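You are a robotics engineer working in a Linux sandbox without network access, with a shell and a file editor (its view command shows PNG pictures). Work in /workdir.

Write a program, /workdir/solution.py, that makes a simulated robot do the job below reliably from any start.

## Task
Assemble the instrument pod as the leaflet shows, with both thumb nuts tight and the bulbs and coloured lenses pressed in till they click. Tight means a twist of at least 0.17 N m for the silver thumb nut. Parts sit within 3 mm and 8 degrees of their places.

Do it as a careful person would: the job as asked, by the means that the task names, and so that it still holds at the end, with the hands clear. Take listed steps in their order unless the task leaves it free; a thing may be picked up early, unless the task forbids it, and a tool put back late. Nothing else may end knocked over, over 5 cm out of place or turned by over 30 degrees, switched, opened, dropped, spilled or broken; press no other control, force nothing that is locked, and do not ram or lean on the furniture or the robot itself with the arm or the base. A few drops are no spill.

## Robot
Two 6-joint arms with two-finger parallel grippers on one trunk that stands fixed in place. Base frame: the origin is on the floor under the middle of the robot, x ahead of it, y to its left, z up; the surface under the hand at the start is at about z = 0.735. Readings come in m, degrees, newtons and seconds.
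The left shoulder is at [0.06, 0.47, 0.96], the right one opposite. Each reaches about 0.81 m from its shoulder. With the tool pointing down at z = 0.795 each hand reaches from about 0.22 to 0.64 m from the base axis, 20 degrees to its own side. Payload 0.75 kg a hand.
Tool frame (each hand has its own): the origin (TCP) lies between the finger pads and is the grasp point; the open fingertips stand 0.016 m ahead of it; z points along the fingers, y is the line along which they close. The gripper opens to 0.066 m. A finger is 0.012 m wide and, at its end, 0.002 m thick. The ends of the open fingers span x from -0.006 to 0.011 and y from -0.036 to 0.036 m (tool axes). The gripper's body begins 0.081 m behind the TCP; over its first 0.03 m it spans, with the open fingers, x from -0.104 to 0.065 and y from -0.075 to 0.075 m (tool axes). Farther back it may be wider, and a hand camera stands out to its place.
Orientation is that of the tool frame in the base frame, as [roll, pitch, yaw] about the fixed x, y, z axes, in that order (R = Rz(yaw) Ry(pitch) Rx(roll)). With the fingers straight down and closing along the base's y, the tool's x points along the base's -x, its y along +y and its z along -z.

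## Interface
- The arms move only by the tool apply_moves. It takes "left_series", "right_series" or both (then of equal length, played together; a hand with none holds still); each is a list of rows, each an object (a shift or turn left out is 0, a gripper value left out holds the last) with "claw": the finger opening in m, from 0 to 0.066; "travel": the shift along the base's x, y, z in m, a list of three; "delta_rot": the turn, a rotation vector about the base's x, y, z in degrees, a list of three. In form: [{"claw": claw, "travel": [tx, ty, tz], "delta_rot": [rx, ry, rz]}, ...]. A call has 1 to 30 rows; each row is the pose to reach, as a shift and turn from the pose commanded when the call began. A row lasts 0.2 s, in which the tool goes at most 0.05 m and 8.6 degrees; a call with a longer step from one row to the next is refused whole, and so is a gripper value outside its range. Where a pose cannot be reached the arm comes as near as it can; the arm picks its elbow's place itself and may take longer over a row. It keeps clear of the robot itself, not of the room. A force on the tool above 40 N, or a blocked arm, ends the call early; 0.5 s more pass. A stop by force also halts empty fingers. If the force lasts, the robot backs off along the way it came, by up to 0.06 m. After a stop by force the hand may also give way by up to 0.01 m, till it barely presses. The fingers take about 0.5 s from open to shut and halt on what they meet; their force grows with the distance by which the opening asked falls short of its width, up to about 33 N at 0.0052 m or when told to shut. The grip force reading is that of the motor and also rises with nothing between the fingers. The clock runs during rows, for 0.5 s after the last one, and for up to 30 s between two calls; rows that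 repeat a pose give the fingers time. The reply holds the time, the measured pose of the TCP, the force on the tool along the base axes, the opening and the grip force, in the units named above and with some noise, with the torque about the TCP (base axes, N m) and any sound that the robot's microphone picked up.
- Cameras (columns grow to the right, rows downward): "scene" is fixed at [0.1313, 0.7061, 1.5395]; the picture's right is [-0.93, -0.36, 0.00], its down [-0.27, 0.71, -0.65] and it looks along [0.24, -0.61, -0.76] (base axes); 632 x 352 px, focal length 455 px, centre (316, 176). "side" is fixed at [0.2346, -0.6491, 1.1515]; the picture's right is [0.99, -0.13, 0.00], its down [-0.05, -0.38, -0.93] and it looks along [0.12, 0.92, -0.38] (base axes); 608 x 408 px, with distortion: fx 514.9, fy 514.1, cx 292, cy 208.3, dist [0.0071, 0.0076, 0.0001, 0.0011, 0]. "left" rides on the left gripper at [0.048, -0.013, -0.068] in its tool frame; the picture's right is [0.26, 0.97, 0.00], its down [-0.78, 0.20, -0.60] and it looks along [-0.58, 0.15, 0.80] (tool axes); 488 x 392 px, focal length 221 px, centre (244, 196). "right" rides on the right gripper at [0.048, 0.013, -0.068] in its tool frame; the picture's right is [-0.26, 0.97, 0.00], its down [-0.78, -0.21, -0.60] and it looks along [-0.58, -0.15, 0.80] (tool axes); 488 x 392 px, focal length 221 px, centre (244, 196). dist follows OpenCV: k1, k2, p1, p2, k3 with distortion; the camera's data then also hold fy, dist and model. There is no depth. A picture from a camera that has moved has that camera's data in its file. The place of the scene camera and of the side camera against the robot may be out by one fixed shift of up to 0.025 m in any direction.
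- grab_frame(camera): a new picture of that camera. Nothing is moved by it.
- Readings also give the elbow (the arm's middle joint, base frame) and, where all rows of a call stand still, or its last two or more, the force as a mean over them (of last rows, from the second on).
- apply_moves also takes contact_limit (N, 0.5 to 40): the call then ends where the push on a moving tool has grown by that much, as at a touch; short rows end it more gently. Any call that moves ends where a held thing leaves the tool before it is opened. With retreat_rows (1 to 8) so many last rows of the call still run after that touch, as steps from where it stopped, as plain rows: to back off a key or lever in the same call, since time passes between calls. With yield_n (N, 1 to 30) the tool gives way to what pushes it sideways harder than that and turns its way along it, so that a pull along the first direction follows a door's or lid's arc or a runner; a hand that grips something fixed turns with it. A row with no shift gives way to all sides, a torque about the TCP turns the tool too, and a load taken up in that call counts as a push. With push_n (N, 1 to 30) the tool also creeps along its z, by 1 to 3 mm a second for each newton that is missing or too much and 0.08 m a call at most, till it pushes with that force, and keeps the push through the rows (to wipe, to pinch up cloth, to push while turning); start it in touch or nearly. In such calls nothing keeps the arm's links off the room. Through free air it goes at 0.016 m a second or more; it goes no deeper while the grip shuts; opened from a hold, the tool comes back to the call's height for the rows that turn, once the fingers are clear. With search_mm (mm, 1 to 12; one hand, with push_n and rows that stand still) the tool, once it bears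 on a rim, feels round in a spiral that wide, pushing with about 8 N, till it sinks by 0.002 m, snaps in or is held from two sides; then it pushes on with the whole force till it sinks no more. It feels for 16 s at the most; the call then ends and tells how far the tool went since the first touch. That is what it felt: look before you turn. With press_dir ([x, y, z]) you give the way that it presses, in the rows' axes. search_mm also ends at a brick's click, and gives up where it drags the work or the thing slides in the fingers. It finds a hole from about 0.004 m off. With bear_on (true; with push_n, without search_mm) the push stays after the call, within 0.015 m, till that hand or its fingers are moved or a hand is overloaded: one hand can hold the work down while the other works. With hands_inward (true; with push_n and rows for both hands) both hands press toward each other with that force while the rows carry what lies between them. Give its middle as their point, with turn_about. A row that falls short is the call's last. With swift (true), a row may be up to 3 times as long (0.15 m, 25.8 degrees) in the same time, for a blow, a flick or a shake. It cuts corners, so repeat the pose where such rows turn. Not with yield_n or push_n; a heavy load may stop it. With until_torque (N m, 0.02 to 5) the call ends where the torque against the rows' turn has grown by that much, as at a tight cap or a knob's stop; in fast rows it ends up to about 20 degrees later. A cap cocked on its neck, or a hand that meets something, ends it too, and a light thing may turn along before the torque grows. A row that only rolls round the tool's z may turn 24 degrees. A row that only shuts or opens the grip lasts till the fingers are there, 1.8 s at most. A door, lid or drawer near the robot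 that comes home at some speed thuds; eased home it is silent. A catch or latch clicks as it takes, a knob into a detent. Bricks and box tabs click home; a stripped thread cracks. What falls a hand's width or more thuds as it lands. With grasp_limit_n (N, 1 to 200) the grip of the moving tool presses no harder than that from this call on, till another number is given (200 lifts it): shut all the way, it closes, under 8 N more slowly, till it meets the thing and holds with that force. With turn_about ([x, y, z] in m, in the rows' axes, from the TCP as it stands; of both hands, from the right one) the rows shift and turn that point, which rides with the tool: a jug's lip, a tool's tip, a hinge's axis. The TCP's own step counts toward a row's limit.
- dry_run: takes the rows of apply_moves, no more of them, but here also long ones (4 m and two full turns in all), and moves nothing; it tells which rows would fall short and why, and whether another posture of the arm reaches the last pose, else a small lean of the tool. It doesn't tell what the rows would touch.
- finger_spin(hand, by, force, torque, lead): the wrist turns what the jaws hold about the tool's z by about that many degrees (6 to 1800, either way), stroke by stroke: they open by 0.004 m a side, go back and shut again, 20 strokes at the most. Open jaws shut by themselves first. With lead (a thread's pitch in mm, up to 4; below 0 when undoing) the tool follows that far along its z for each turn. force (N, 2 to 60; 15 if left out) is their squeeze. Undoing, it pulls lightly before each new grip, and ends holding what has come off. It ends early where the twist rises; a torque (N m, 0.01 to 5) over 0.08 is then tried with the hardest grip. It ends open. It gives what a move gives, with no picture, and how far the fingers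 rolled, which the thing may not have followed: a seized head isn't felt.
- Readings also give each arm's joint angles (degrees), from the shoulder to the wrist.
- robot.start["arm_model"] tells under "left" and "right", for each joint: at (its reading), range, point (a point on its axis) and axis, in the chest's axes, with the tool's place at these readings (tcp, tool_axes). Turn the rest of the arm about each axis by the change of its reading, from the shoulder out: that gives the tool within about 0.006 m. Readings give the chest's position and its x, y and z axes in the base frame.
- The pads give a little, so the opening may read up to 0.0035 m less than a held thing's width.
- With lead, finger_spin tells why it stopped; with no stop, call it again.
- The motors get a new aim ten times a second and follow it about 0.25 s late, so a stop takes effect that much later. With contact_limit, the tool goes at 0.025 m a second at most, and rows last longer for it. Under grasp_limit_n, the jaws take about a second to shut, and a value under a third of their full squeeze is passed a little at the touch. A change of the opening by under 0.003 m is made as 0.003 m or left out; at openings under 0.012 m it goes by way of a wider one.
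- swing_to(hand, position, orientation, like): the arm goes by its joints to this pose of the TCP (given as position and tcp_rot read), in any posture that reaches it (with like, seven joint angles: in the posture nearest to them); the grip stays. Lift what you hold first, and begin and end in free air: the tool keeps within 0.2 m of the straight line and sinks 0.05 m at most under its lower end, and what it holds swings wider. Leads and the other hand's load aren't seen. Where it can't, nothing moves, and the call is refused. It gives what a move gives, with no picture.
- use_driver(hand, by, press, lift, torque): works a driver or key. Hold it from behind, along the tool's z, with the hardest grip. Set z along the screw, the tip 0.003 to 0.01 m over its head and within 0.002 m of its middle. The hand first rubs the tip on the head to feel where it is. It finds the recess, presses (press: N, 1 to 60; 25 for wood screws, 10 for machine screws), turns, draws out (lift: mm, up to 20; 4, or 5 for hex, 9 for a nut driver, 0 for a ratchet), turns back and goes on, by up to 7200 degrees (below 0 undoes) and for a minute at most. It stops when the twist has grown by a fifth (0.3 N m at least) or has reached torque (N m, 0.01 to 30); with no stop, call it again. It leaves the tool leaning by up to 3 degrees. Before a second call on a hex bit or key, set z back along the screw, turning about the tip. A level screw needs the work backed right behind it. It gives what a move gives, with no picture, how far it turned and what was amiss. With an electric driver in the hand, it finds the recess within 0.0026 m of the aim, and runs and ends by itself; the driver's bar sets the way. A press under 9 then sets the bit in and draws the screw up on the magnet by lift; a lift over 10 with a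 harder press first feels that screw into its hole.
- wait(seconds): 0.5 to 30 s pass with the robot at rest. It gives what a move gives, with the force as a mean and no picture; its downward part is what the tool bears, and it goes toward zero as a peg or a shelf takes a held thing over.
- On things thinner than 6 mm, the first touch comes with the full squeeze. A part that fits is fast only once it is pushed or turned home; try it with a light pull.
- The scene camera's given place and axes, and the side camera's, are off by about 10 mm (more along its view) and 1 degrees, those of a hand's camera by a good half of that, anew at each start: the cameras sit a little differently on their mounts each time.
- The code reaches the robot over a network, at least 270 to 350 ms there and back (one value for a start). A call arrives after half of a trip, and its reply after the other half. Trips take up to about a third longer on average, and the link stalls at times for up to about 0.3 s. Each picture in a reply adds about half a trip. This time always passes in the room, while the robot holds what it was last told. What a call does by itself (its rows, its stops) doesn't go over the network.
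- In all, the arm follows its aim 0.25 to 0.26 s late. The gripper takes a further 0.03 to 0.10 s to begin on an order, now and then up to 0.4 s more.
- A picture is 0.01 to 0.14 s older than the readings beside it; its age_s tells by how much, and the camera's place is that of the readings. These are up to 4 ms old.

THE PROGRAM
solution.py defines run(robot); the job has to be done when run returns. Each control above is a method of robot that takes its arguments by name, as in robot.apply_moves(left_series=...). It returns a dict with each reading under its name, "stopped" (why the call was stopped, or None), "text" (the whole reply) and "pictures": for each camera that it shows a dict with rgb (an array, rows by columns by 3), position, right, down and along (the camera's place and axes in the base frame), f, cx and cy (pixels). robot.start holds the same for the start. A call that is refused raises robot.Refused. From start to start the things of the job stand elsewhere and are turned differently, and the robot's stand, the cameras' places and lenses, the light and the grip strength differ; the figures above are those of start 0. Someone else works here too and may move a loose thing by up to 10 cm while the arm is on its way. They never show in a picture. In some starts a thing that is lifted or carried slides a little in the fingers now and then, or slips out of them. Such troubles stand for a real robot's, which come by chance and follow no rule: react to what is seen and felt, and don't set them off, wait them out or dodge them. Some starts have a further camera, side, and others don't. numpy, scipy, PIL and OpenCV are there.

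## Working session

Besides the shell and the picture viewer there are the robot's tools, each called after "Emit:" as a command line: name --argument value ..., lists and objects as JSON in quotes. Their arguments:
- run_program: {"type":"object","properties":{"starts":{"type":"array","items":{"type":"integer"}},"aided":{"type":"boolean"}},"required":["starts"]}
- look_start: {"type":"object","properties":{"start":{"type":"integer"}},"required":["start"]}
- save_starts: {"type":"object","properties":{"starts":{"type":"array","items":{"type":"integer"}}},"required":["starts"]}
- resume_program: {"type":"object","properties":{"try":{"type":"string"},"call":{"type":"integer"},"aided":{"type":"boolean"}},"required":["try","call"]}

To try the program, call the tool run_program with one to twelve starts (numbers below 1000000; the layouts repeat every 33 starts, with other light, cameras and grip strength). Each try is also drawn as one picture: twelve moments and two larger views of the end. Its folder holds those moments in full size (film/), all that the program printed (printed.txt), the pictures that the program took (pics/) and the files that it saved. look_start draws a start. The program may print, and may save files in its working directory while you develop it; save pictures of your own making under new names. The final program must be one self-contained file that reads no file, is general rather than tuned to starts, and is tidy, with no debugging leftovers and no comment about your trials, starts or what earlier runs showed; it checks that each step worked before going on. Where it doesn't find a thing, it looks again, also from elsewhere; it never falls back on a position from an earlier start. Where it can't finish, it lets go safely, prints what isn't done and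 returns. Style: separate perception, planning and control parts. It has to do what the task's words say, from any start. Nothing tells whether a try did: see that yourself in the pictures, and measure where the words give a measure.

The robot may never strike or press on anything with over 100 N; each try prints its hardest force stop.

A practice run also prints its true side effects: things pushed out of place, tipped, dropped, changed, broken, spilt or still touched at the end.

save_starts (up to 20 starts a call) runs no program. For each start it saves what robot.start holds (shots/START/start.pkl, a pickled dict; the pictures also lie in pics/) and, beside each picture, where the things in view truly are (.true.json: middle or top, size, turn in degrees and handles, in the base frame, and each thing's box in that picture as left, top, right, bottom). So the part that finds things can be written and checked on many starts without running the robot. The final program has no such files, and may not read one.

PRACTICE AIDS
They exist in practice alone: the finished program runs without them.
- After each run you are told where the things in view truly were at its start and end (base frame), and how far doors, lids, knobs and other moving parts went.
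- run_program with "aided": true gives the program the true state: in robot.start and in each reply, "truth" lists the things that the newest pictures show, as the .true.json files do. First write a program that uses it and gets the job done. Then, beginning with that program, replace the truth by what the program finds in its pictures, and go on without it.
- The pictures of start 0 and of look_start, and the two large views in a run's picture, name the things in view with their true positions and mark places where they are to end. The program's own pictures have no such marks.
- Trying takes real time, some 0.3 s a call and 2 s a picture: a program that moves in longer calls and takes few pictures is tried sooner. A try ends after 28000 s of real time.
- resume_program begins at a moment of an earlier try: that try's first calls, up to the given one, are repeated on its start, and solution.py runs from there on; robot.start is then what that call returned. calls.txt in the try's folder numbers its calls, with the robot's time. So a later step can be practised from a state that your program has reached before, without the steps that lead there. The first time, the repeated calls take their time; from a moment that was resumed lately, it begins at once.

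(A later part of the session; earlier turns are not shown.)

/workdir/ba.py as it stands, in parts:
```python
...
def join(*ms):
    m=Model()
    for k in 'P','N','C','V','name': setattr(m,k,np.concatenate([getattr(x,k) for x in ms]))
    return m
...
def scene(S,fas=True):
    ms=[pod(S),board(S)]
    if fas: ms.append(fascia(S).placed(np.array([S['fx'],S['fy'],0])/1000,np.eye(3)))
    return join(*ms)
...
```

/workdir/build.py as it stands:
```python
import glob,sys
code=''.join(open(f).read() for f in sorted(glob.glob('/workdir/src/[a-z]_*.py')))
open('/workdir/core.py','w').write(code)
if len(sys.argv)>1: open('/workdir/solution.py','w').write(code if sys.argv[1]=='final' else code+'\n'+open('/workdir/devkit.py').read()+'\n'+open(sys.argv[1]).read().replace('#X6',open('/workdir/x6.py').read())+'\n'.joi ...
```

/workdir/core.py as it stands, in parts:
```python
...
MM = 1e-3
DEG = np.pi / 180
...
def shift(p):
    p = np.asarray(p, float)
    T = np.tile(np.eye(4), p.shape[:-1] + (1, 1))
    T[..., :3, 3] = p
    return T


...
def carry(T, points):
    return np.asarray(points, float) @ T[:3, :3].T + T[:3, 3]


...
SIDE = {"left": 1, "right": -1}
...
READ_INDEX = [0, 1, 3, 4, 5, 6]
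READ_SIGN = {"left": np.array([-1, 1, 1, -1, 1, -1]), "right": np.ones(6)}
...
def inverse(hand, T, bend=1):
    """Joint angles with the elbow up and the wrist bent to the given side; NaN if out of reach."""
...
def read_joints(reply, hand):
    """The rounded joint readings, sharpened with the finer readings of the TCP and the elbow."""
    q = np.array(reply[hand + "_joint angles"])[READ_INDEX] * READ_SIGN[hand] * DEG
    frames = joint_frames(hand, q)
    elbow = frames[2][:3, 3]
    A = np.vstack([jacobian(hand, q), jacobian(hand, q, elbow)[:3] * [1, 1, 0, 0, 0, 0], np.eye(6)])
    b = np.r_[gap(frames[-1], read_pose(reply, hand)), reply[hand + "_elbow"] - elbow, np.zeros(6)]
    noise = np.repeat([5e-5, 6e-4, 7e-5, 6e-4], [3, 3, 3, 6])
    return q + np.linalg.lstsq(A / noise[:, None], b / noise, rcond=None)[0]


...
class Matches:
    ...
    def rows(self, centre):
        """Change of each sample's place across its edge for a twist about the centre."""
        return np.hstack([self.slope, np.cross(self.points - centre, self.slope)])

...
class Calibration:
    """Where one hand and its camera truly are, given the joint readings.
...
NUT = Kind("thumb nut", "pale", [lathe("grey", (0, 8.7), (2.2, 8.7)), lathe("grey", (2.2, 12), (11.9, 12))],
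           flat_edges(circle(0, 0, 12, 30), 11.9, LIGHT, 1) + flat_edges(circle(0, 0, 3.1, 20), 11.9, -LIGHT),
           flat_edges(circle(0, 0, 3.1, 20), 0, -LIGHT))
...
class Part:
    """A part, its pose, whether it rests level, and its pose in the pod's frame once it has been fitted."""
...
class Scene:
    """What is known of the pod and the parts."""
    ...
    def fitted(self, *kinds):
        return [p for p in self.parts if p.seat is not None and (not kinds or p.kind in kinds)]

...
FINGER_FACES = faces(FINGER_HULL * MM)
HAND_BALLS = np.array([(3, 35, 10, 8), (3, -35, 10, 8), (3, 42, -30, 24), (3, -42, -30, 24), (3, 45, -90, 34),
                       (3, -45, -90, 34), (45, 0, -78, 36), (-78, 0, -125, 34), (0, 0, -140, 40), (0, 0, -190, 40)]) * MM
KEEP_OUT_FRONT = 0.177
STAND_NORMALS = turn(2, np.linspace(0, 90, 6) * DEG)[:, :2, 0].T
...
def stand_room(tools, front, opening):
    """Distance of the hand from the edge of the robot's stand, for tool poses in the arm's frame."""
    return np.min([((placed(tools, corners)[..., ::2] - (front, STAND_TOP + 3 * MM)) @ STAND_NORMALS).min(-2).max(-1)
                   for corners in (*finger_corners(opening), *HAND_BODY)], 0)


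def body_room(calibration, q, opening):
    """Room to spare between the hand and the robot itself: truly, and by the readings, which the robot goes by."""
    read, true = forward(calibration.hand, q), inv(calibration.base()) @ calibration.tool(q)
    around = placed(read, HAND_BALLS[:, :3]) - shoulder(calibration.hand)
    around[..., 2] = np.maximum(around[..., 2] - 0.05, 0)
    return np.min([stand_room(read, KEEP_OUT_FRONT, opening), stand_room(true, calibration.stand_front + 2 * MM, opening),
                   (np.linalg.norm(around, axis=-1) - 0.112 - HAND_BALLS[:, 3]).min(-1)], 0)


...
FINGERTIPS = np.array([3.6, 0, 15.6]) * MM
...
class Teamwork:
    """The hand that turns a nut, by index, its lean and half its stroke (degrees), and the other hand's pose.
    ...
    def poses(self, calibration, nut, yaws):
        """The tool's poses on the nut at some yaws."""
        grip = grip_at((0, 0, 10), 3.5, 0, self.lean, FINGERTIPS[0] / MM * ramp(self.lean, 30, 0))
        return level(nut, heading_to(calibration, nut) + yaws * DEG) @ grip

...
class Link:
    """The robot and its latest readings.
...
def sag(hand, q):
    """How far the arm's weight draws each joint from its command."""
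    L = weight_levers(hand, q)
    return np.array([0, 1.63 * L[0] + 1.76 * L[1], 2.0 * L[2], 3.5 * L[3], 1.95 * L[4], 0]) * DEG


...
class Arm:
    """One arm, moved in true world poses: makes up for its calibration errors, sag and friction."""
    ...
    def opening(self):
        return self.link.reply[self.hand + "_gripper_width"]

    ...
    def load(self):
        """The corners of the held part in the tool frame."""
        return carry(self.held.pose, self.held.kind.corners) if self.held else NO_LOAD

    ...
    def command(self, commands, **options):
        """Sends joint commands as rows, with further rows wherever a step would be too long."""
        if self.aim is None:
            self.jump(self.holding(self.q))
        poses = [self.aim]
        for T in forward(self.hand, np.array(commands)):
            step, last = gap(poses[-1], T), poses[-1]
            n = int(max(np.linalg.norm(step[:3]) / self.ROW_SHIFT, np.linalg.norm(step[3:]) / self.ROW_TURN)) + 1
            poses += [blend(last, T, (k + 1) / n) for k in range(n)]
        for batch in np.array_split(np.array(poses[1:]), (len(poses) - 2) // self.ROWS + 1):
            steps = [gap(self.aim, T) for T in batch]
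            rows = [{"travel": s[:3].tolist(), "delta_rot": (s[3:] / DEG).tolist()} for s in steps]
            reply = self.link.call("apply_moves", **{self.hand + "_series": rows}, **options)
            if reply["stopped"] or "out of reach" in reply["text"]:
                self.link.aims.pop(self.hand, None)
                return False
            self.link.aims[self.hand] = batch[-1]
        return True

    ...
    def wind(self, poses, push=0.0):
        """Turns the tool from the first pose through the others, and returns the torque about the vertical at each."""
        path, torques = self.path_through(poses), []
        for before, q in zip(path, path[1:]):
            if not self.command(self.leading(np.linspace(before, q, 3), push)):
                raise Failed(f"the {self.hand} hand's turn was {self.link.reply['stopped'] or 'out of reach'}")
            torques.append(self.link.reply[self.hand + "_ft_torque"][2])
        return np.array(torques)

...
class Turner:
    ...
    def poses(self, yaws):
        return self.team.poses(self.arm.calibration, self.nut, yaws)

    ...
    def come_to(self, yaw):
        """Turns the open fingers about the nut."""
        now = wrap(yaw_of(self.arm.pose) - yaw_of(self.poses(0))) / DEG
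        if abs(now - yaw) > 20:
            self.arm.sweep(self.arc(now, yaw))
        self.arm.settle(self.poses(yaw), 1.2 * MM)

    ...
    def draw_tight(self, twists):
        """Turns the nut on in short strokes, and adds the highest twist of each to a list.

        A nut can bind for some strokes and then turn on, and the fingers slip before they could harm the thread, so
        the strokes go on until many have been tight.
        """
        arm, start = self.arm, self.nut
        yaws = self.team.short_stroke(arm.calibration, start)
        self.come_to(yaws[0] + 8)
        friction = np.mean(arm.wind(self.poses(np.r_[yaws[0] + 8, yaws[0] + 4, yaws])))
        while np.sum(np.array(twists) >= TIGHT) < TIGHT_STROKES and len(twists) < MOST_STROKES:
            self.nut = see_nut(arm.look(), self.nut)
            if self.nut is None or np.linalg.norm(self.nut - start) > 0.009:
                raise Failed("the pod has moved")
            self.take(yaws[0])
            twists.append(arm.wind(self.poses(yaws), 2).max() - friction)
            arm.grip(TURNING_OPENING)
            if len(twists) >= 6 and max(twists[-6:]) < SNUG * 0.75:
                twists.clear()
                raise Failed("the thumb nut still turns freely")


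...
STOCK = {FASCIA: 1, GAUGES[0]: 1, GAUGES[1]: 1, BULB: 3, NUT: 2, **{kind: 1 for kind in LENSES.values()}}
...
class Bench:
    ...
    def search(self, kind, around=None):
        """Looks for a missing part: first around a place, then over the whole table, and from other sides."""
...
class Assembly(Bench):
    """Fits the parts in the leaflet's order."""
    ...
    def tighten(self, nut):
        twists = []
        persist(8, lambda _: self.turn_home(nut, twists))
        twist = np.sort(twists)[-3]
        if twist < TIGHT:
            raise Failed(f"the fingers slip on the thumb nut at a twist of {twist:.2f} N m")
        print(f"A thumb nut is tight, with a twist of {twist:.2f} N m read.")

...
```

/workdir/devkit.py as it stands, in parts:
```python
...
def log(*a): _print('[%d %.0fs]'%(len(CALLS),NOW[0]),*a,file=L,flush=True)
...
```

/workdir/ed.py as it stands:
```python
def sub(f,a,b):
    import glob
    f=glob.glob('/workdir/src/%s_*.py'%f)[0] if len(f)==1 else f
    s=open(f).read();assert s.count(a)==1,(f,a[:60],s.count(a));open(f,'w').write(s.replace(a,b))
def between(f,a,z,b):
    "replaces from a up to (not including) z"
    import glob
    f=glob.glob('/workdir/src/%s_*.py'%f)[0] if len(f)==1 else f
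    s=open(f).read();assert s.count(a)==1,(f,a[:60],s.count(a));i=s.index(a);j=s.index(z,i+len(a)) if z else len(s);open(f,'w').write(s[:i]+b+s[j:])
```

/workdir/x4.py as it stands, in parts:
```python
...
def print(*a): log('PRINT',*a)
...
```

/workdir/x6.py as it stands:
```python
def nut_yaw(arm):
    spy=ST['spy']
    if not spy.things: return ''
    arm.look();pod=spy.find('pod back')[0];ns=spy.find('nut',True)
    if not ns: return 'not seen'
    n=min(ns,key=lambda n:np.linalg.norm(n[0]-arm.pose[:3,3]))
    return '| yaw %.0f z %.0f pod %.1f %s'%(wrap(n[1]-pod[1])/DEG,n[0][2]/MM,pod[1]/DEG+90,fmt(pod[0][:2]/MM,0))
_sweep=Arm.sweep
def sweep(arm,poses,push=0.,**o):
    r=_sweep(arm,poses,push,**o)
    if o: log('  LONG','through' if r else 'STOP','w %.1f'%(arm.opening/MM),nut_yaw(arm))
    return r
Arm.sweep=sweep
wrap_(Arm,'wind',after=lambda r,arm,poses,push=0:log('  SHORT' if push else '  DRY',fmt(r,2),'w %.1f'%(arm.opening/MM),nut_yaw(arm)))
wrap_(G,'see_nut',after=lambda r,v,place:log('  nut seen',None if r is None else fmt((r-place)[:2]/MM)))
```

```bash
cd /workdir && cat > a.py <<'EOF'
from ed import *
sub('f','''HAND_BALLS = np.array([(3, 35, 10, 8), (3, -35, 10, 8), (3, 42, -30, 24), (3, -42, -30, 24), (3, 45, -90, 34),
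                       (3, -45, -90, 34), (45, 0, -78, 36), (-78, 0, -125, 34), (0, 0, -140, 40), (0, 0, -190, 40)]) * MM
''','''HAND_BALLS = MM * np.array([
    (3, 35, 10, 8), (3, -35, 10, 8), (3, 42, -30, 24), (3, -42, -30, 24), (3, 45, -90, 34), (3, -45, -90, 34),
    (45, 0, -78, 36), (-78, 0, -125, 34), (0, 0, -140, 40), (0, 0, -190, 40)])
''')
sub('f','''    return np.min([stand_room(read, KEEP_OUT_FRONT, opening), stand_room(true, calibration.stand_front + 2 * MM, opening),
''','''    return np.min([stand_room(read, KEEP_OUT_FRONT, opening),
                   stand_room(true, calibration.stand_front + 2 * MM, opening),
''')
EOF
python3 a.py; python3 build.py; python3 lint.py | tail -3; cat > m17.py <<'EOF'
"kinematic mock: runs Assembly.tighten from a checkpoint of run 021"
import core
from dv import *
KINDS={k.name:k for k in STOCK}
class Fake:
    Refused=RuntimeError
    def __init__(s,reply): s.start=s.r=dict(reply);s.aim={};s.n=0;s.long=0;s.calls=0
    def put(s,h,T):
        q0=read_joints(s.r,h);qs=[inverse(h,T,b) for b in (1,-1)];q=min(qs,key=lambda q:np.nan_to_num(abs(q-q0).sum(),nan=99));q=q+sag(h,q)
        a=np.zeros(7);a[READ_INDEX]=q*READ_SIGN[h]/DEG;s.r=dict(s.r);s.r[h+'_joint angles']=a;s.aim[h]=T;s.r.update(stopped=None,text='');s.calls+=1
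    def swing_to(s,hand,position,like,orientation):
        T=shift(position);T[:3,:3]=Rotation.from_euler('xyz',orientation,degrees=True).as_matrix();s.r=dict(s.r);s.r[hand+'_joint angles']=like;s.put(hand,T);return s.r
    def apply_moves(s,until_torque=None,**k):
        (h,rows),=k.items();h=h[:-7];assert len(rows)<=30
        if 'claw' in rows[0]: s.r=dict(s.r);s.r[h+'_gripper_width']=max(rows[0]['claw'],.0235);s.r.update(stopped=None,text='');return s.r
        A=s.aim[h]
        for r in rows:
            T=shift(A[:3,3]+r['travel']);T[:3,:3]=Rotation.from_rotvec(np.array(r['delta_rot'])*DEG).as_matrix()@A[:3,:3];s.put(h,T)
        s.r[h+'_ft_torque']=[0,0,.1+(.2 if s.r[h+'_gripper_width']<.03 else 0)]
        if until_torque:
            s.long+=1
            if s.long%4==0: s.r['stopped']='torque'
        return s.r
import sys
for run in sys.argv[1:]:
  for n in (7,8):
    ck=[c for c in load(run)['CK'] if c['n']==n][0];robot=Fake(ck['reply'])
    job=Assembly.__new__(Assembly);job.link=Link(robot);job.scene=Scene();job.scene.pod=job.scene.pod_as_seen=ck['pod'];job.arms=[];job.misses=[[],[]]
    job.scene.parts=[Part(KINDS[n],*r) for n,*r in ck['parts']]
    for h,(x,rb,nm,wb,aim,parked,sf) in zip(SIDE,ck['arms']):
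        a=Arm.__new__(Arm);a.link,a.hand,a.calibration,a.white_balance,a.held,a.parked=job.link,h,Calibration(h,nm,rb),wb,None,parked;a.calibration.stand_front=sf;a.calibration.x=x;a.grasp=None;job.arms.append(a)
    Arm.look=lambda a:None;Scene.shows_pod=lambda *a:0;core.see_nut=lambda v,p:p;Assembly.seen_in_seat=lambda *a:True
    ss=Teamwork.short_stroke
    def st(t,c,nut):
        y=ss(t,c,nut);P=t.poses(c,nut,y)[2];l=carry(t.brace,FINGERTIPS)-nut;print(run,n,t.hand,t.lean,t.half,y,'closing vs line %.0f'%(np.arccos(abs(P[:2,1]@l[:2])/np.linalg.norm(l[:2]))/DEG));return y
    Teamwork.short_stroke=st
    job.tighten([p for p in job.scene.fitted(NUT) if p.seat[1,3]*(1 if n==7 else -1)>0][0]);Teamwork.short_stroke=ss
EOF
grep -n "^def inverse" -A3 src/a_geometry.py; python3 m17.py 021_start33 021_start57
```

```text
unused: []
odd attrs: set()
long: [] 2652
150:def inverse(hand, T, bend=1):
151-    """Joint angles with the elbow up and the wrist bent to the given side; NaN if out of reach."""
152-    w = T[..., :3, 3] - WRIST_TO_TCP * T[..., :3, 2] - shoulder(hand)
153-    upper, crank = np.linalg.norm(UPPER_ARM), np.arctan2(UPPER_ARM[0], UPPER_ARM[2])
021_start33 7 0 0 108 [-51.25 -55.25 -59.25 -63.25 -67.25] closing vs line 90
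A thumb nut is tight, with a twist of 0.20 N m read.
021_start33 8 1 15 60 [31.33 27.33 23.33 19.33 15.33] closing vs line 90
A thumb nut is tight, with a twist of 0.20 N m read.
021_start57 7 0 0 108 [-36.79 -40.79 -44.79 -48.79 -52.79] closing vs line 90
A thumb nut is tight, with a twist of 0.20 N m read.
021_start57 8 1 0 108 [28.53 24.53 20.53 16.53 12.53] closing vs line 90
A thumb nut is tight, with a twist of 0.20 N m read.
```

```bash
cd /workdir && cat > a.py <<'EOF'
from ed import *
sub('g','''        self.come_to(yaws[0] + 8)
        friction = np.mean(arm.wind(self.poses(np.r_[yaws[0] + 8, yaws[0] + 4, yaws])))
''','''        self.come_to(yaws[0])
        friction = arm.wind(self.poses(yaws)).mean()
''')
EOF
python3 a.py; python3 build.py x4.py "TIGHT_STROKES=13" "TRIES=7" && python3 m17.py 021_start33 && grep -c "open('/workdir" solution.py; grep -n "open('/workdir" solution.py | cut -c1-120; python3 -c "import ast;ast.parse(open('solution.py').read())"
```

```text
021_start33 7 0 0 108 [-51.25 -55.25 -59.25 -63.25 -67.25] closing vs line 90
A thumb nut is tight, with a twist of 0.20 N m read.
021_start33 8 1 15 60 [31.33 27.33 23.33 19.33 15.33] closing vs line 90
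A thumb nut is tight, with a twist of 0.20 N m read.
1
2779:    if RESUME: ck=[c for c in pickle.load(open('/workdir/runs/%s/V.pkl'%RESUME[0],'rb'))['CK'] if c['n']==RESUME[1]
```

Emit:
run_program --starts '[67,68,69,71,73,76,77,79,83,91,92,98]' --aided true

```text
start 67: the program ran to its end; ended at 2018 s after 1116 calls; force stops 0; side effects: none; picture: runs/023_start67/film.png
truly, at the start (base frame, m): black pod back middle [0.365, -0.03, 0.77], turned -90.0 degrees; speedometer middle [0.31, 0.314, 0.752], turned 131.0 degrees; fuel gauge middle [0.498, 0.201, 0.762], turned 6.0 degrees; teal pod fascia middle [0.482, -0.03, 0.759], turned -90.0 degrees; small panel bulb middle [0.224, 0.059, 0.741], turned -92.0 degrees; small panel bulb middle [0.209, 0.168, 0.741], turned -2.0 degrees; small panel bulb middle [0.292, 0.049, 0.751], turned -21.0 degrees; silver thumb nut middle [0.544, -0.199, 0.741], turned -10.0 degrees; silver thumb nut middle [0.523, -0.27, 0.751], turned -78.0 degrees; green warning lens middle [0.277, -0.183, 0.751], turned -171.0 degrees; blue warning lens middle [0.357, -0.341, 0.741], turned 102.0 degrees; red warning lens middle [0.48, -0.215, 0.751], turned 66.0 degrees; pod parts board middle [0.385, -0.03, 0.745], turned -90.0 degrees; pod leaflet middle [0.72, -0.096, 0.868], turned -85.0 degrees
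truly, at the end (base frame, m): black pod back middle [0.363, -0.024, 0.77], turned -97.0 degrees; speedometer middle [0.371, 0.02, 0.766], turned -98.0 degrees; fuel gauge middle [0.359, -0.077, 0.766], turned -98.0 degrees; teal pod fascia middle [0.364, -0.024, 0.778], turned -97.0 degrees; small panel bulb middle [0.362, -0.032, 0.763], turned -38.0 degrees; small panel bulb middle [0.337, -0.028, 0.763], turned 76.0 degrees; small panel bulb middle [0.387, -0.035, 0.763], turned 172.0 degrees; silver thumb nut middle [0.376, 0.071, 0.789], turned 7.0 degrees; silver thumb nut middle [0.351, -0.118, 0.789], turned -101.0 degrees; green warning lens middle [0.388, -0.035, 0.794], turned -67.0 degrees; blue warning lens middle [0.363, -0.032, 0.794], turned -98.0 degrees; red warning lens middle [0.338, -0.028, 0.794], turned -84.0 degrees; yellow patch lead middle [0.514, -0.515, 0.737]; orange work shirt middle [0.589, 0.495, 0.781], its own corners (two of the hem, then the upper outer ends) [[0.549, 0.535, 0.737], [0.483, 0.46, 0.737], [0.605, 0.435, 0.736], [0.513, 0.601, 0.736]], the middle of its top edge [0.59, 0.497, 0.737], 12% lying open; red patch lead middle [0.514, -0.645, 0.737]; yellow plug middle [0.609, -0.479, 0.741], turned -90.0 degrees

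start 68: the program ran to its end; ended at 1946 s after 1125 calls; force stops 0; side effects: none; picture: runs/023_start68/film.png
truly, at the start (base frame, m): black pod back middle [0.465, -0.03, 0.77], turned -90.0 degrees; speedometer middle [0.609, 0.159, 0.762], turned 66.0 degrees; fuel gauge middle [0.51, 0.263, 0.762], turned 115.0 degrees; teal pod fascia middle [0.582, -0.03, 0.759], turned -90.0 degrees; small panel bulb middle [0.359, 0.04, 0.751], turned 146.0 degrees; small panel bulb middle [0.348, 0.184, 0.751], turned 27.0 degrees; small panel bulb middle [0.398, -0.072, 0.751], turned 83.0 degrees; silver thumb nut middle [0.6, -0.208, 0.751], turned -113.0 degrees; silver thumb nut middle [0.55, -0.297, 0.751], turned -54.0 degrees; green warning lens middle [0.39, -0.227, 0.751], turned -167.0 degrees; blue warning lens middle [0.354, -0.159, 0.751], turned -91.0 degrees; red warning lens middle [0.642, -0.219, 0.741], turned -104.0 degrees; pod parts board middle [0.485, -0.03, 0.745], turned -90.0 degrees; yellow patch lead middle [0.614, -0.515, 0.737]; yellow plug middle [0.709, -0.479, 0.741], turned -90.0 degrees
truly, at the end (base frame, m): black pod back middle [0.463, -0.033, 0.77], turned -95.0 degrees; speedometer middle [0.468, 0.011, 0.766], turned -96.0 degrees; fuel gauge middle [0.459, -0.086, 0.766], turned -98.0 degrees; teal pod fascia middle [0.462, -0.033, 0.778], turned -95.0 degrees; small panel bulb middle [0.487, -0.044, 0.763], turned 175.0 degrees; silver thumb nut middle [0.472, 0.061, 0.789], turned 170.0 degrees; silver thumb nut middle [0.454, -0.128, 0.789], turned 111.0 degrees; green warning lens middle [0.487, -0.043, 0.794], turned -97.0 degrees; blue warning lens middle [0.462, -0.041, 0.794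], turned -96.0 degrees; red warning lens middle [0.437, -0.038, 0.794], turned 143.0 degrees; yellow patch lead middle [0.614, -0.515, 0.737]

start 69: the program ran to its end; ended at 2106 s after 1190 calls; force stops 0; side effects: none; picture: runs/023_start69/film.png
truly, at the start (base frame, m): black pod back middle [0.415, -0.08, 0.77], turned -90.0 degrees; speedometer middle [0.374, 0.283, 0.752], turned -87.0 degrees; fuel gauge middle [0.413, 0.122, 0.762], turned -125.0 degrees; teal pod fascia middle [0.551, -0.133, 0.759], turned -77.0 degrees; small panel bulb middle [0.318, 0.246, 0.741], turned 148.0 degrees; small panel bulb middle [0.309, -0.11, 0.751], turned 133.0 degrees; small panel bulb middle [0.331, 0.06, 0.751], turned 107.0 degrees; silver thumb nut middle [0.366, -0.255, 0.751], turned -98.0 degrees; silver thumb nut middle [0.569, -0.406, 0.741], turned 178.0 degrees; green warning lens middle [0.32, -0.16, 0.751], turned 94.0 degrees; blue warning lens middle [0.368, -0.307, 0.751], turned 93.0 degrees; red warning lens middle [0.412, -0.229, 0.751], turned 38.0 degrees; pod parts board middle [0.435, -0.08, 0.745], turned -90.0 degrees
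truly, at the end (base frame, m): black pod back middle [0.411, -0.084, 0.77], turned -96.0 degrees; speedometer middle [0.417, -0.039, 0.766], turned -97.0 degrees; fuel gauge middle [0.408, -0.137, 0.766], turned -92.0 degrees; teal pod fascia middle [0.411, -0.084, 0.778], turned -96.0 degrees; small panel bulb middle [0.385, -0.09, 0.763], turned 159.0 degrees; small panel bulb middle [0.435, -0.095, 0.763], turned 159.0 degrees; small panel bulb middle [0.41, -0.092, 0.763], turned 159.0 degrees; silver thumb nut middle [0.42, 0.01, 0.789], turned 95.0 degrees; silver thumb nut middle [0.401, -0.179, 0.789], turned -131.0 degrees; green warning lens middle [0.435, -0.095, 0.794], turned 154.0 degrees; blue warning lens middle [0.41, -0.092, 0.794], turned -82.0 degrees; red warning lens middle [0.386, -0.09, 0.794], turned 172.0 degrees; yellow patch lead middle [0.564, -0.565, 0.737]; orange work shirt middle [0.639, 0.445, 0.781], its own corners (two of the hem, then the upper outer ends) [[0.599, 0.485, 0.737], [0.533, 0.41, 0.737], [0.655, 0.385, 0.736], [0.563, 0.551, 0.736]], the middle of its top edge [0.64, 0.447, 0.737], 12% lying open

start 71: the program ran to its end; ended at 2031 s after 1225 calls; force stops 0; side effects: none; picture: runs/023_start71/film.png
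truly, at the start (base frame, m): black pod back middle [0.475, 0.182, 0.77], turned -88.0 degrees; speedometer middle [0.478, 0.418, 0.762], turned 173.0 degrees; fuel gauge middle [0.586, 0.348, 0.762], turned 16.0 degrees; teal pod fascia middle [0.592, 0.186, 0.759], turned -88.0 degrees; small panel bulb middle [0.36, 0.272, 0.751], turned -98.0 degrees; small panel bulb middle [0.357, 0.394, 0.751], turned 164.0 degrees; small panel bulb middle [0.373, 0.095, 0.751], turned 129.0 degrees; silver thumb nut middle [0.542, 0.04, 0.751], turned 146.0 degrees; silver thumb nut middle [0.59, -0.102, 0.751], turned -164.0 degrees; green warning lens middle [0.394, 0.032, 0.751], turned 98.0 degrees; blue warning lens middle [0.319, 0.004, 0.741], turned 178.0 degrees; red warning lens middle [0.503, -0.008, 0.751], turned -142.0 degrees; pod parts board middle [0.495, 0.182, 0.745], turned -88.0 degrees
truly, at the end (base frame, m): black pod back middle [0.473, 0.176, 0.77], turned -95.0 degrees; speedometer middle [0.478, 0.221, 0.766], turned -94.0 degrees; fuel gauge middle [0.47, 0.123, 0.766], turned -98.0 degrees; teal pod fascia middle [0.473, 0.176, 0.778], turned -95.0 degrees; small panel bulb middle [0.472, 0.168, 0.763], turned -170.0 degrees; small panel bulb middle [0.447, 0.17, 0.763], turned 175.0 degrees; small panel bulb middle [0.497, 0.166, 0.763], turned -170.0 degrees; silver thumb nut middle [0.481, 0.271, 0.789], turned -75.0 degrees; silver thumb nut middle [0.465, 0.082, 0.789], turned 91.0 degrees; green warning lens middle [0.497, 0.166, 0.794], turned 85.0 degrees; blue warning lens middle [0.472, 0.168, 0.794], turned 39.0 degrees; red warning lens middle [0.447, 0.17, 0.794], turned -140.0 degrees; red patch lead middle [0.614, -0.445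, 0.737]; pod parts board middle [0.495, 0.183, 0.745], turned -88.0 degrees

start 73: the program ran to its end; ended at 2056 s after 1121 calls; force stops 0; side effects: none; picture: runs/023_start73/film.png
truly, at the start (base frame, m): black pod back middle [0.368, 0.108, 0.77], turned -89.0 degrees; speedometer middle [0.413, 0.359, 0.762], turned -113.0 degrees; fuel gauge middle [0.429, 0.431, 0.752], turned 85.0 degrees; teal pod fascia middle [0.485, 0.109, 0.759], turned -89.0 degrees; small panel bulb middle [0.259, 0.395, 0.751], turned -162.0 degrees; small panel bulb middle [0.299, 0.156, 0.751], turned -141.0 degrees; small panel bulb middle [0.258, 0.073, 0.751], turned -105.0 degrees; silver thumb nut middle [0.422, -0.042, 0.751], turned -135.0 degrees; silver thumb nut middle [0.548, -0.086, 0.748], turned 87.0 degrees; green warning lens middle [0.395, -0.143, 0.751], turned -89.0 degrees; blue warning lens middle [0.323, -0.203, 0.741], turned 6.0 degrees; red warning lens middle [0.563, 0.079, 0.741], turned -14.0 degrees; pod parts board middle [0.388, 0.108, 0.745], turned -89.0 degrees; pod leaflet middle [0.718, 0.156, 0.868], turned -84.0 degrees; yellow plug middle [0.609, -0.329, 0.741], turned -90.0 degrees
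truly, at the end (base frame, m): black pod back middle [0.361, 0.095, 0.77], turned -100.0 degrees; speedometer middle [0.371, 0.139, 0.766], turned -99.0 degrees; fuel gauge middle [0.354, 0.042, 0.766], turned -101.0 degrees; teal pod fascia middle [0.361, 0.095, 0.778], turned -100.0 degrees; small panel bulb middle [0.335, 0.091, 0.763], turned 66.0 degrees; small panel bulb middle [0.385, 0.082, 0.763], turned -174.0 degrees; small panel bulb middle [0.36, 0.087, 0.763], turned 80.0 degrees; silver thumb nut middle [0.378, 0.188, 0.789], turned 172.0 degrees; silver thumb nut middle [0.345, 0.001, 0.789], turned 91.0 degrees; green warning lens middle [0.384, 0.082, 0.794], turned -86.0 degrees; blue warning lens middle [0.36, 0.087, 0.794], turned -115.0 degrees; red warning lens middle [0.335, 0.091, 0.794], turned 94.0 degrees; red patch lead middle [0.514, -0.495, 0.737]; yellow patch lead middle [0.514, -0.365, 0.737]; red plug middle [0.609, -0.459, 0.741], turned -90.0 degrees; orange work shirt middle [0.589, 0.645, 0.781], its own corners (two of the hem, then the upper outer ends) [[0.549, 0.685, 0.737], [0.483, 0.61, 0.737], [0.605, 0.585, 0.736], [0.513, 0.751, 0.736]], the middle of its top edge [0.59, 0.647, 0.737], 12% lying open

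start 76: the program ran to its end; ended at 2152 s after 1197 calls; force stops 0; side effects: none; picture: runs/023_start76/film.png
truly, at the start (base frame, m): black pod back middle [0.415, 0.094, 0.77], turned -89.0 degrees; speedometer middle [0.501, 0.39, 0.762], turned 75.0 degrees; fuel gauge middle [0.519, 0.256, 0.762], turned 23.0 degrees; teal pod fascia middle [0.532, 0.096, 0.759], turned -89.0 degrees; small panel bulb middle [0.334, 0.19, 0.751], turned 83.0 degrees; small panel bulb middle [0.309, 0.105, 0.751], turned 98.0 degrees; small panel bulb middle [0.264, 0.143, 0.741], turned 4.0 degrees; silver thumb nut middle [0.59, -0.066, 0.746], turned -14.0 degrees; silver thumb nut middle [0.541, -0.149, 0.751], turned 19.0 degrees; green warning lens middle [0.328, -0.163, 0.751], turned -132.0 degrees; blue warning lens middle [0.335, -0.024, 0.751], turned -132.0 degrees; red warning lens middle [0.434, -0.049, 0.751], turned -121.0 degrees; pod parts board middle [0.435, 0.094, 0.745], turned -89.0 degrees
truly, at the end (base frame, m): black pod back middle [0.403, 0.097, 0.77], turned -100.0 degrees; speedometer middle [0.413, 0.14, 0.766], turned -99.0 degrees; fuel gauge middle [0.395, 0.044, 0.766], turned -103.0 degrees; teal pod fascia middle [0.403, 0.097, 0.778], turned -100.0 degrees; small panel bulb middle [0.402, 0.089, 0.763], turned -175.0 degrees; small panel bulb middle [0.426, 0.084, 0.763], turned -175.0 degrees; silver thumb nut middle [0.42, 0.19, 0.789], turned 100.0 degrees; silver thumb nut middle [0.386, 0.003, 0.789], turned -100.0 degrees; green warning lens middle [0.426, 0.084, 0.794], turned -161.0 degrees; blue warning lens middle [0.401, 0.089, 0.794], turned -161.0 degrees; red warning lens middle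 [0.377, 0.093, 0.794], turned -146.0 degrees; red patch lead middle [0.564, -0.495, 0.737]; yellow patch lead middle [0.564, -0.365, 0.737]

start 77: the program ran to its end; ended at 2149 s after 1293 calls; force stops 0; side effects: none; picture: runs/023_start77/film.png
truly, at the start (base frame, m): black pod back middle [0.413, 0.145, 0.77], turned -91.0 degrees; speedometer middle [0.434, 0.457, 0.759], turned -176.0 degrees; fuel gauge middle [0.401, 0.36, 0.762], turned -103.0 degrees; teal pod fascia middle [0.53, 0.142, 0.759], turned -91.0 degrees; small panel bulb middle [0.355, 0.457, 0.741], turned 146.0 degrees; small panel bulb middle [0.281, 0.334, 0.741], turned -177.0 degrees; small panel bulb middle [0.332, 0.22, 0.751], turned -112.0 degrees; silver thumb nut middle [0.437, -0.02, 0.751], turned 114.0 degrees; silver thumb nut middle [0.567, -0.106, 0.751], turned -124.0 degrees; green warning lens middle [0.322, -0.007, 0.751], turned 133.0 degrees; blue warning lens middle [0.412, -0.089, 0.751], turned -124.0 degrees; red warning lens middle [0.372, -0.011, 0.751], turned -180.0 degrees; pod parts board middle [0.433, 0.144, 0.745], turned -91.0 degrees; yellow patch lead middle [0.564, -0.315, 0.737]
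truly, at the end (base frame, m): black pod back middle [0.415, 0.139, 0.77], turned -96.0 degrees; speedometer middle [0.421, 0.183, 0.766], turned -95.0 degrees; fuel gauge middle [0.41, 0.086, 0.766], turned -92.0 degrees; teal pod fascia middle [0.415, 0.139, 0.778], turned -96.0 degrees; small panel bulb middle [0.389, 0.134, 0.763], turned 69.0 degrees; small panel bulb middle [0.414, 0.131, 0.763], turned -128.0 degrees; small panel bulb middle [0.439, 0.128, 0.763], turned -155.0 degrees; silver thumb nut middle [0.426, 0.233, 0.789], turned -132.0 degrees; silver thumb nut middle [0.405, 0.044, 0.789], turned -174.0 degrees; green warning lens middle [0.439, 0.128, 0.794], turned -141.0 degrees; blue warning lens middle [0.414, 0.131, 0.794], turned 55.0 degrees; red warning lens middle [0.389, 0.134, 0.794], turned -169.0 degrees; red patch lead middle [0.564, -0.445, 0.737]; yellow patch lead middle [0.564, -0.315, 0.737]; pod parts board middle [0.433, 0.144, 0.745], turned -91.0 degrees

start 79: the program ran to its end; ended at 2054 s after 1174 calls; force stops 0; side effects: none; picture: runs/023_start79/film.png
truly, at the start (base frame, m): black pod back middle [0.415, 0.02, 0.77], turned -90.0 degrees; speedometer middle [0.461, 0.241, 0.762], turned -2.0 degrees; fuel gauge middle [0.601, 0.26, 0.752], turned -78.0 degrees; teal pod fascia middle [0.519, 0.033, 0.759], turned 89.0 degrees; small panel bulb middle [0.294, 0.157, 0.751], turned 11.0 degrees; small panel bulb middle [0.313, 0.346, 0.741], turned 104.0 degrees; small panel bulb middle [0.281, 0.038, 0.741], turned -179.0 degrees; silver thumb nut middle [0.596, -0.022, 0.741], turned 76.0 degrees; silver thumb nut middle [0.533, -0.307, 0.741], turned -52.0 degrees; green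 warning lens middle [0.317, -0.029, 0.751], turned 155.0 degrees; blue warning lens middle [0.293, -0.114, 0.751], turned -166.0 degrees; red warning lens middle [0.61, -0.084, 0.741], turned -66.0 degrees; pod parts board middle [0.435, 0.02, 0.745], turned -90.0 degrees
truly, at the end (base frame, m): black pod back middle [0.41, 0.022, 0.77], turned -102.0 degrees; speedometer middle [0.42, 0.066, 0.766], turned -104.0 degrees; fuel gauge middle [0.4, -0.03, 0.766], turned -105.0 degrees; teal pod fascia middle [0.409, 0.023, 0.778], turned -102.0 degrees; small panel bulb middle [0.408, 0.014, 0.763], turned 115.0 degrees; small panel bulb middle [0.383, 0.019, 0.763], turned 63.0 degrees; small panel bulb middle [0.432, 0.009, 0.763], turned -117.0 degrees; silver thumb nut middle [0.429, 0.115, 0.789], turned -22.0 degrees; silver thumb nut middle [0.39, -0.071, 0.789], turned -134.0 degrees; green warning lens middle [0.432, 0.01, 0.794], turned -87.0 degrees; blue warning lens middle [0.408, 0.015, 0.794], turned -162.0 degrees; red warning lens middle [0.383, 0.02, 0.794], turned -132.0 degrees; yellow patch lead middle [0.564, -0.465, 0.737]; red patch lead middle [0.564, -0.595, 0.737]; orange work shirt middle [0.639, 0.545, 0.781], its own corners (two of the hem, then the upper outer ends) [[0.599, 0.585, 0.737], [0.533, 0.51, 0.737], [0.655, 0.485, 0.736], [0.563, 0.651, 0.736]], the middle of its top edge [0.64, 0.547, 0.737], 12% lying open

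start 83: the program ran to its end; ended at 2040 s after 1143 calls; force stops 0; side effects: none; picture: runs/023_start83/film.png
truly, at the start (base frame, m): black pod back middle [0.414, 0.128, 0.77], turned -91.0 degrees; speedometer middle [0.455, 0.444, 0.758], turned 172.0 degrees; fuel gauge middle [0.553, 0.338, 0.762], turned -125.0 degrees; teal pod fascia middle [0.563, 0.06, 0.759], turned 92.0 degrees; small panel bulb middle [0.319, 0.274, 0.751], turned -89.0 degrees; small panel bulb middle [0.319, 0.417, 0.751], turned -104.0 degrees; small panel bulb middle [0.331, 0.03, 0.751], turned -116.0 degrees; silver thumb nut middle [0.462, -0.049, 0.751], turned 11.0 degrees; silver thumb nut middle [0.5, -0.187, 0.747], turned -178.0 degrees; green warning lens middle [0.349, -0.157, 0.751], turned 106.0 degrees; blue warning lens middle [0.331, 0.089, 0.751], turned 68.0 degrees; red warning lens middle [0.481, -0.012, 0.751], turned 134.0 degrees; pod parts board middle [0.434, 0.127, 0.745], turned -91.0 degrees; pod leaflet middle [0.751, 0.22, 0.868], turned -90.0 degrees
truly, at the end (base frame, m): black pod back middle [0.404, 0.087, 0.77], turned -102.0 degrees; speedometer middle [0.415, 0.131, 0.766], turned -103.0 degrees; fuel gauge middle [0.393, 0.035, 0.766], turned -99.0 degrees; teal pod fascia middle [0.403, 0.087, 0.778], turned -102.0 degrees; small panel bulb middle [0.402, 0.079, 0.763], turned 153.0 degrees; small panel bulb middle [0.378, 0.085, 0.763], turned 61.0 degrees; small panel bulb middle [0.426, 0.074, 0.763], turned -177.0 degrees; silver thumb nut middle [0.424, 0.18, 0.789], turned 157.0 degrees; silver thumb nut middle [0.383, -0.005, 0.789], turned -113.0 degrees; green warning lens middle [0.426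, 0.073, 0.794], turned -86.0 degrees; blue warning lens middle [0.402, 0.079, 0.794], turned -163.0 degrees; red warning lens middle [0.377, 0.084, 0.794], turned 78.0 degrees; red patch lead middle [0.564, -0.495, 0.737]; yellow patch lead middle [0.564, -0.365, 0.737]

start 91: the program ran to its end; ended at 2330 s after 1414 calls; force stops 0; side effects: pod bulb1 on the floor; picture: runs/023_start91/film.png
truly, at the start (base frame, m): black pod back middle [0.372, 0.164, 0.77], turned -89.0 degrees; speedometer middle [0.331, 0.486, 0.757], turned -58.0 degrees; fuel gauge middle [0.431, 0.359, 0.762], turned 100.0 degrees; teal pod fascia middle [0.489, 0.166, 0.759], turned -89.0 degrees; small panel bulb middle [0.288, 0.284, 0.751], turned 160.0 degrees; small panel bulb middle [0.244, 0.375, 0.751], turned 137.0 degrees; small panel bulb middle [0.302, 0.224, 0.751], turned 100.0 degrees; silver thumb nut middle [0.479, 0.021, 0.751], turned -21.0 degrees; silver thumb nut middle [0.512, -0.145, 0.747], turned -179.0 degrees; green warning lens middle [0.218, 0.065, 0.741], turned -108.0 degrees; blue warning lens middle [0.297, -0.171, 0.741], turned -12.0 degrees; red warning lens middle [0.534, 0.003, 0.751], turned -44.0 degrees; pod parts board middle [0.392, 0.164, 0.745], turned -89.0 degrees; yellow patch lead middle [0.514, -0.315, 0.737]; orange work shirt middle [0.589, 0.695, 0.781], its own corners (two of the hem, then the upper outer ends) [[0.549, 0.735, 0.737], [0.483, 0.66, 0.737], [0.605, 0.635, 0.736], [0.513, 0.801, 0.736]], the middle of its top edge [0.59, 0.697, 0.737], 12% lying open; yellow plug middle [0.609, -0.279, 0.741], turned -90.0 degrees
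truly, at the end (base frame, m): black pod back middle [0.364, 0.161, 0.77], turned -95.0 degrees; speedometer middle [0.369, 0.206, 0.766], turned -93.0 degrees; fuel gauge middle [0.361, 0.108, 0.766], turned -93.0 degrees; teal pod fascia middle [0.364, 0.161, 0.778], turned -95.0 degrees; small panel bulb middle [0.363, 0.153, 0.763], turned -139.0 degrees; small panel bulb middle [0.341, 0.007, 0.006], turned -81.0 degrees; small panel bulb middle [0.388, 0.151, 0.763], turned -154.0 degrees; silver thumb nut middle [0.371, 0.256, 0.789], turned 100.0 degrees; silver thumb nut middle [0.356, 0.067, 0.789], turned -54.0 degrees; green warning lens middle [0.388, 0.151, 0.794], turned -155.0 degrees; blue warning lens middle [0.363, 0.153, 0.794], turned 70.0 degrees; red warning lens middle [0.338, 0.155, 0.794], turned -125.0 degrees; red patch lead middle [0.514, -0.445, 0.737]; yellow patch lead middle [0.514, -0.315, 0.737]; pod parts board middle [0.392, 0.164, 0.745], turned -89.0 degrees; red plug middle [0.609, -0.409, 0.741], turned -90.0 degrees

start 92: the program ran to its end; ended at 3228 s after 1963 calls; force stops 0; side effects: none; picture: runs/023_start92/film.png
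truly, at the start (base frame, m): black pod back middle [0.407, 0.041, 0.77], turned -91.0 degrees; speedometer middle [0.448, 0.352, 0.759], turned -130.0 degrees; fuel gauge middle [0.44, 0.187, 0.762], turned 98.0 degrees; teal pod fascia middle [0.524, 0.039, 0.759], turned -91.0 degrees; small panel bulb middle [0.31, 0.272, 0.751], turned -164.0 degrees; small panel bulb middle [0.335, 0.12, 0.751], turned 94.0 degrees; small panel bulb middle [0.331, 0.079, 0.751], turned 92.0 degrees; silver thumb nut middle [0.608, -0.006, 0.741], turned -24.0 degrees; silver thumb nut middle [0.495, -0.236, 0.751], turned 133.0 degrees; green warning lens middle [0.426, -0.201, 0.751], turned 65.0 degrees; blue warning lens middle [0.283, -0.087, 0.751], turned -111.0 degrees; red warning lens middle [0.411, -0.134, 0.751], turned -166.0 degrees; pod parts board middle [0.427, 0.041, 0.745], turned -91.0 degrees; yellow patch lead middle [0.564, -0.465, 0.737]; pod leaflet middle [0.751, 0.106, 0.868], turned -91.0 degrees
truly, at the end (base frame, m): black pod back middle [0.32, 0.17, 0.77], turned 153.0 degrees; speedometer middle [0.359, 0.148, 0.766], turned 153.0 degrees; fuel gauge middle [0.272, 0.193, 0.766], turned 153.0 degrees; teal pod fascia middle [0.32, 0.17, 0.778], turned 153.0 degrees; small panel bulb middle [0.324, 0.196, 0.763], turned -27.0 degrees; small panel bulb middle [0.313, 0.174, 0.763], turned 48.0 degrees; small panel bulb middle [0.301, 0.152, 0.763], turned 63.0 degrees; silver thumb nut middle [0.404, 0.127, 0.789], turned 94.0 degrees; silver thumb nut middle [0.504, -0.23, 0.751], turned 132.0 degrees; green warning lens middle [0.306, -0.212, 0.752], turned 58.0 degrees; blue warning lens middle [0.415, 0.067, 0.754], turned -79.0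 degrees; red warning lens middle [0.305, -0.137, 0.751], turned 140.0 degrees; yellow patch lead middle [0.564, -0.465, 0.737]; red patch lead middle [0.564, -0.595, 0.737]; orange work shirt middle [0.639, 0.545, 0.781], its own corners (two of the hem, then the upper outer ends) [[0.599, 0.585, 0.737], [0.533, 0.51, 0.737], [0.655, 0.485, 0.736], [0.563, 0.651, 0.736]], the middle of its top edge [0.64, 0.547, 0.737], 12% lying open

start 98: the program ran to its end; ended at 2151 s after 1202 calls; force stops 0; side effects: none; picture: runs/023_start98/film.png
truly, at the start (base frame, m): black pod back middle [0.415, 0.02, 0.77], turned -90.0 degrees; speedometer middle [0.485, 0.299, 0.762], turned -146.0 degrees; fuel gauge middle [0.594, 0.247, 0.758], turned 153.0 degrees; teal pod fascia middle [0.558, 0.009, 0.759], turned 104.0 degrees; small panel bulb middle [0.319, 0.342, 0.741], turned 142.0 degrees; small panel bulb middle [0.292, 0.284, 0.751], turned -19.0 degrees; small panel bulb middle [0.311, 0.197, 0.751], turned 177.0 degrees; silver thumb nut middle [0.477, -0.139, 0.751], turned 17.0 degrees; silver thumb nut middle [0.641, -0.235, 0.741], turned -6.0 degrees; green warning lens middle [0.333, -0.154, 0.751], turned 74.0 degrees; blue warning lens middle [0.298, -0.224, 0.751], turned -149.0 degrees; red warning lens middle [0.419, -0.136, 0.751], turned -146.0 degrees; pod parts board middle [0.435, 0.02, 0.745], turned -90.0 degrees
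truly, at the end (base frame, m): black pod back middle [0.404, 0.023, 0.77], turned -100.0 degrees; speedometer middle [0.413, 0.067, 0.766], turned -101.0 degrees; fuel gauge middle [0.396, -0.03, 0.766], turned -101.0 degrees; teal pod fascia middle [0.404, 0.023, 0.778], turned -100.0 degrees; small panel bulb middle [0.378, 0.02, 0.763], turned 31.0 degrees; small panel bulb middle [0.402, 0.015, 0.763], turned -7.0 degrees; small panel bulb middle [0.427, 0.011, 0.763], turned 170.0 degrees; silver thumb nut middle [0.42, 0.117, 0.789], turned -130.0 degrees; silver thumb nut middle [0.387, -0.07, 0.789], turned -89.0 degrees; green warning lens middle [0.427, 0.011, 0.794], turned -86.0 degrees; blue warning lens middle [0.403, 0.015, 0.794], turned -176.0 degrees; red warning lens middle [0.378, 0.02, 0.794], turned -162.0 degrees; yellow patch lead middle [0.564, -0.465, 0.737]; red patch lead middle [0.564, -0.595, 0.737]; orange work shirt middle [0.639, 0.545, 0.781], its own corners (two of the hem, then the upper outer ends) [[0.599, 0.585, 0.737], [0.533, 0.51, 0.737], [0.655, 0.485, 0.736], [0.563, 0.651, 0.736]], the middle of its top edge [0.64, 0.547, 0.737], 12% lying open
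```

```bash
cd /workdir && cp -r src src_023 && cat > m14.py <<'EOF'
"nut strokes: per short stroke, peak-friction (x100) and the nut's turn"
import re,sys,glob,numpy as np
for f in sorted(glob.glob('/workdir/runs/%s_start*/log.txt'%sys.argv[1])):
    txt=open(f).read()
    for n in (6,7):
        m=re.search(r'CK %d\n(.*?)(CK %d\n|END)'%(n,n+1),txt,re.S)
        if not m: continue
        out=[];y0=None;tot=0;team='';fr=0;pods=[];tight=0
        for l in m.group(1).split('\n'):
            if 'truth nut' in l and not team:
                c=[(abs(float(b)-(95 if n==6 else -95)),float(y)) for a,b,z,y in re.findall(r'nut \[(\S+) (\S+) (\S+)\] t\S+ y(\S+);',l)]
                y0=min(c)[1]
            if 'TEAM' in l:
                if not team: team=' '.join(l.split('TEAM')[1].split()[:3])
                else: out.append('|')
            k=re.search(r'(LONG \w+|SHORT|DRY) (\[.*?\] )?w (\S+) \| yaw (\S+) z (\S+) pod (\S+)',l)
            if k:
                y=float(k[4]);d=(y0-y+30)%360-30;tot+=d;y0=y;pods.append(float(k[6]))
                t=np.array(k[2].strip()[1:-1].split(),float) if k[2] else 0
                if k[1]=='DRY': fr=t.mean();out.append('f%.0f'%(fr*100))
                elif k[1]=='SHORT':
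                    tight+=t.max()-fr>=.17;out.append('%.0f/%.0f%s'%((t.max()-fr)*100,d,'*' if tight==9 and t.max()-fr>=.17 else ''))
                elif 'STOP' in k[1]: out.append('S%+.0f'%(tot-2160))
        print(f.split('start')[1].split('/')[0],n,team,':',*out,'=%+.0f'%(tot-2160),'pod %.0f'%(pods[-1]-pods[0]) if pods else '')
EOF
python3 m14.py 023; grep -h "PRINT" runs/023_start*/log.txt | sed -E 's/^\[[^]]*\] //; s/0\.[0-9]+ N/X N/' | sort | uniq -c
```

```text
67 6 0 0 108 : S+44 f5 26/2 21/1 29/6 30/9 30/0 31/1 30/0 24/1 20/0* 26/0 26/1 | f6 27/1 19/0 =+66 pod -4
67 7 1 0 108 : S+46 f3 27/12 22/-1 25/1 20/1 19/1 19/0 22/0 22/1 25/1* 37/11 36/0 31/2 | f4 38/1 =+76 pod -3
68 6 0 0 108 : S+39 f8 23/13 23/14 22/3 23/1 17/1 19/1 21/1 18/0 21/5 30/5* 24/2 28/1 | f8 24/1 26/0 =+87 pod -5
68 7 1 0 108 : S+42 f8 26/9 27/12 30/1 26/1 26/0 24/1 20/0 20/1 21/1* 22/1 24/1 24/1 28/0 =+71 pod -1
69 6 0 0 108 : S+48 f5 26/3 31/10 35/9 31/1 23/1 29/0 21/0 23/1 25/1* | f6 27/0 24/1 28/1 25/1 =+77 pod -3
69 7 1 0 108 : S+27 f8 18/15 17/9 23/15 27/2 22/1 16/1 18/0 19/1 18/1 20/1* 24/3 | f6 30/1 28/1 26/1 =+78 pod -3
71 6 0 0 108 : S+29 f9 22/15 21/8 23/7 29/11 25/2 30/1 23/1 24/1 20/1* 20/1 | f7 25/1 26/2 25/0 =+79 pod -5
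71 7 1 38 30 : S+54 f9 23/14 22/2 22/0 23/1 26/2 19/0 26/1 | f9 28/1 25/0* 19/1 22/1 24/0 28/1 =+78 pod -3
73 6 0 0 108 : S+271 f4 28/9 26/2 25/2 36/6 31/2 30/0 29/1 27/1 32/1* 33/1 29/1 27/0 | | f6 32/1 =+298 pod -3
73 7 1 0 108 : S+47 f8 21/12 27/10 22/2 24/1 25/2 26/1 29/1 | f7 25/0 30/2* 29/0 29/1 24/1 27/1 =+82 pod -7
76 6 0 0 108 : S+36 f3 31/15 29/2 35/5 37/11 36/0 40/2 33/1 32/1 30/0* 30/1 31/0 33/1 32/1 =+76 pod -3
76 7 1 0 108 : S+41 f8 22/15 26/1 20/3 24/6 | f8 21/1 24/2 | f6 28/1 26/2 32/0* 34/1 34/3 28/1 32/2 =+79 pod -8
77 6 0 0 108 : S+42 f5 23/15 24/10 32/13 28/1 24/1 25/2 28/1 24/3 30/0* 29/1 35/2 34/1 26/1 =+93 pod -2
77 7 1 22 45 : S+45 f5 22/8 26/13 24/1 22/0 22/1 26/1 20/1 28/1 22/0* 26/1 | f6 29/1 22/0 20/1 =+74 pod -4
79 6 0 0 108 : S+45 f6 25/14 29/3 29/3 28/7 32/4 31/2 31/1 | f8 30/1 28/1* 30/1 30/1 26/0 | f6 40/1 =+85 pod -8
79 7 1 0 108 : S+44 f9 23/15 23/9 29/5 32/6 27/2 30/0 27/1 31/1 22/1* 24/0 25/1 | f8 22/0 27/2 =+87 pod -4
83 6 0 0 108 : | S+24 f10 22/12 23/14 30/4 23/1 21/0 25/1 22/0 26/6 27/2* | | | f6 28/0 29/1 24/1 24/0 =+67 pod -7
83 7 1 0 108 : S+34 f9 20/14 21/3 19/0 13/0 16/3 23/6 29/10 24/1 26/1 22/0 20/1* 19/0 23/1 19/0 25/1 =+75 pod -3
91 6 0 0 108 : S+41 f8 20/15 27/5 32/14 28/2 30/1 26/1 24/1 24/0 28/1* 22/1 27/1 26/1 28/1 =+85 pod -2
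91 7 1 22 45 : S+45 f4 26/13 30/9 28/4 29/2 31/1 24/0 23/0 27/0 22/1* 24/1 21/0 21/0 | f4 18/1 =+77 pod -4
92 6 0 0 108 : S+29 f5 24/15 28/10 29/9 35/11 35/1 33/1 29/1 31/1 35/2* 33/0 | f6 16/1 14/-1 16/0 14/0 16/0 18/0 16/1 26/-1 26/1 | | | | | | =+81 pod 245
92 7  : =-2160 
98 6 0 0 108 : S+38 f6 19/13 20/15 26/5 26/7 31/9 30/0 25/1 28/1 19/1* 26/0 24/0 21/1 21/1 =+92 pod -4
98 7 1 0 108 : S+41 f6 24/11 27/12 28/4 20/1 20/0 22/0 20/1 | f4 23/0 27/1* 22/0 23/1 27/1 | f6 16/1 26/0 =+73 pod -7
     22 PRINT A thumb nut is tight, with a twist of X N m read.
      3 PRINT Trying again: no blue lens was found
      5 PRINT Trying again: no bulb was found
      1 PRINT Trying again: the blue lens would not go into its place
      2 PRINT Trying again: the bulb has moved
      3 PRINT Trying again: the bulb was not where it had been
      3 PRINT Trying again: the fingers did not shut on the blue lens as they should
      1 PRINT Trying again: the left arm was stopped on its way: stopped (left hand): the held thing left the tool; the commanded pose is now the measured one
     24 PRINT Trying again: the pod has moved
     26 PRINT Trying again: the pod was not found
      1 PRINT Trying again: the speedometer has moved
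      1 PRINT Trying again: the speedometer is no longer held
      1 PRINT Trying again: the speedometer was not where it had been
```

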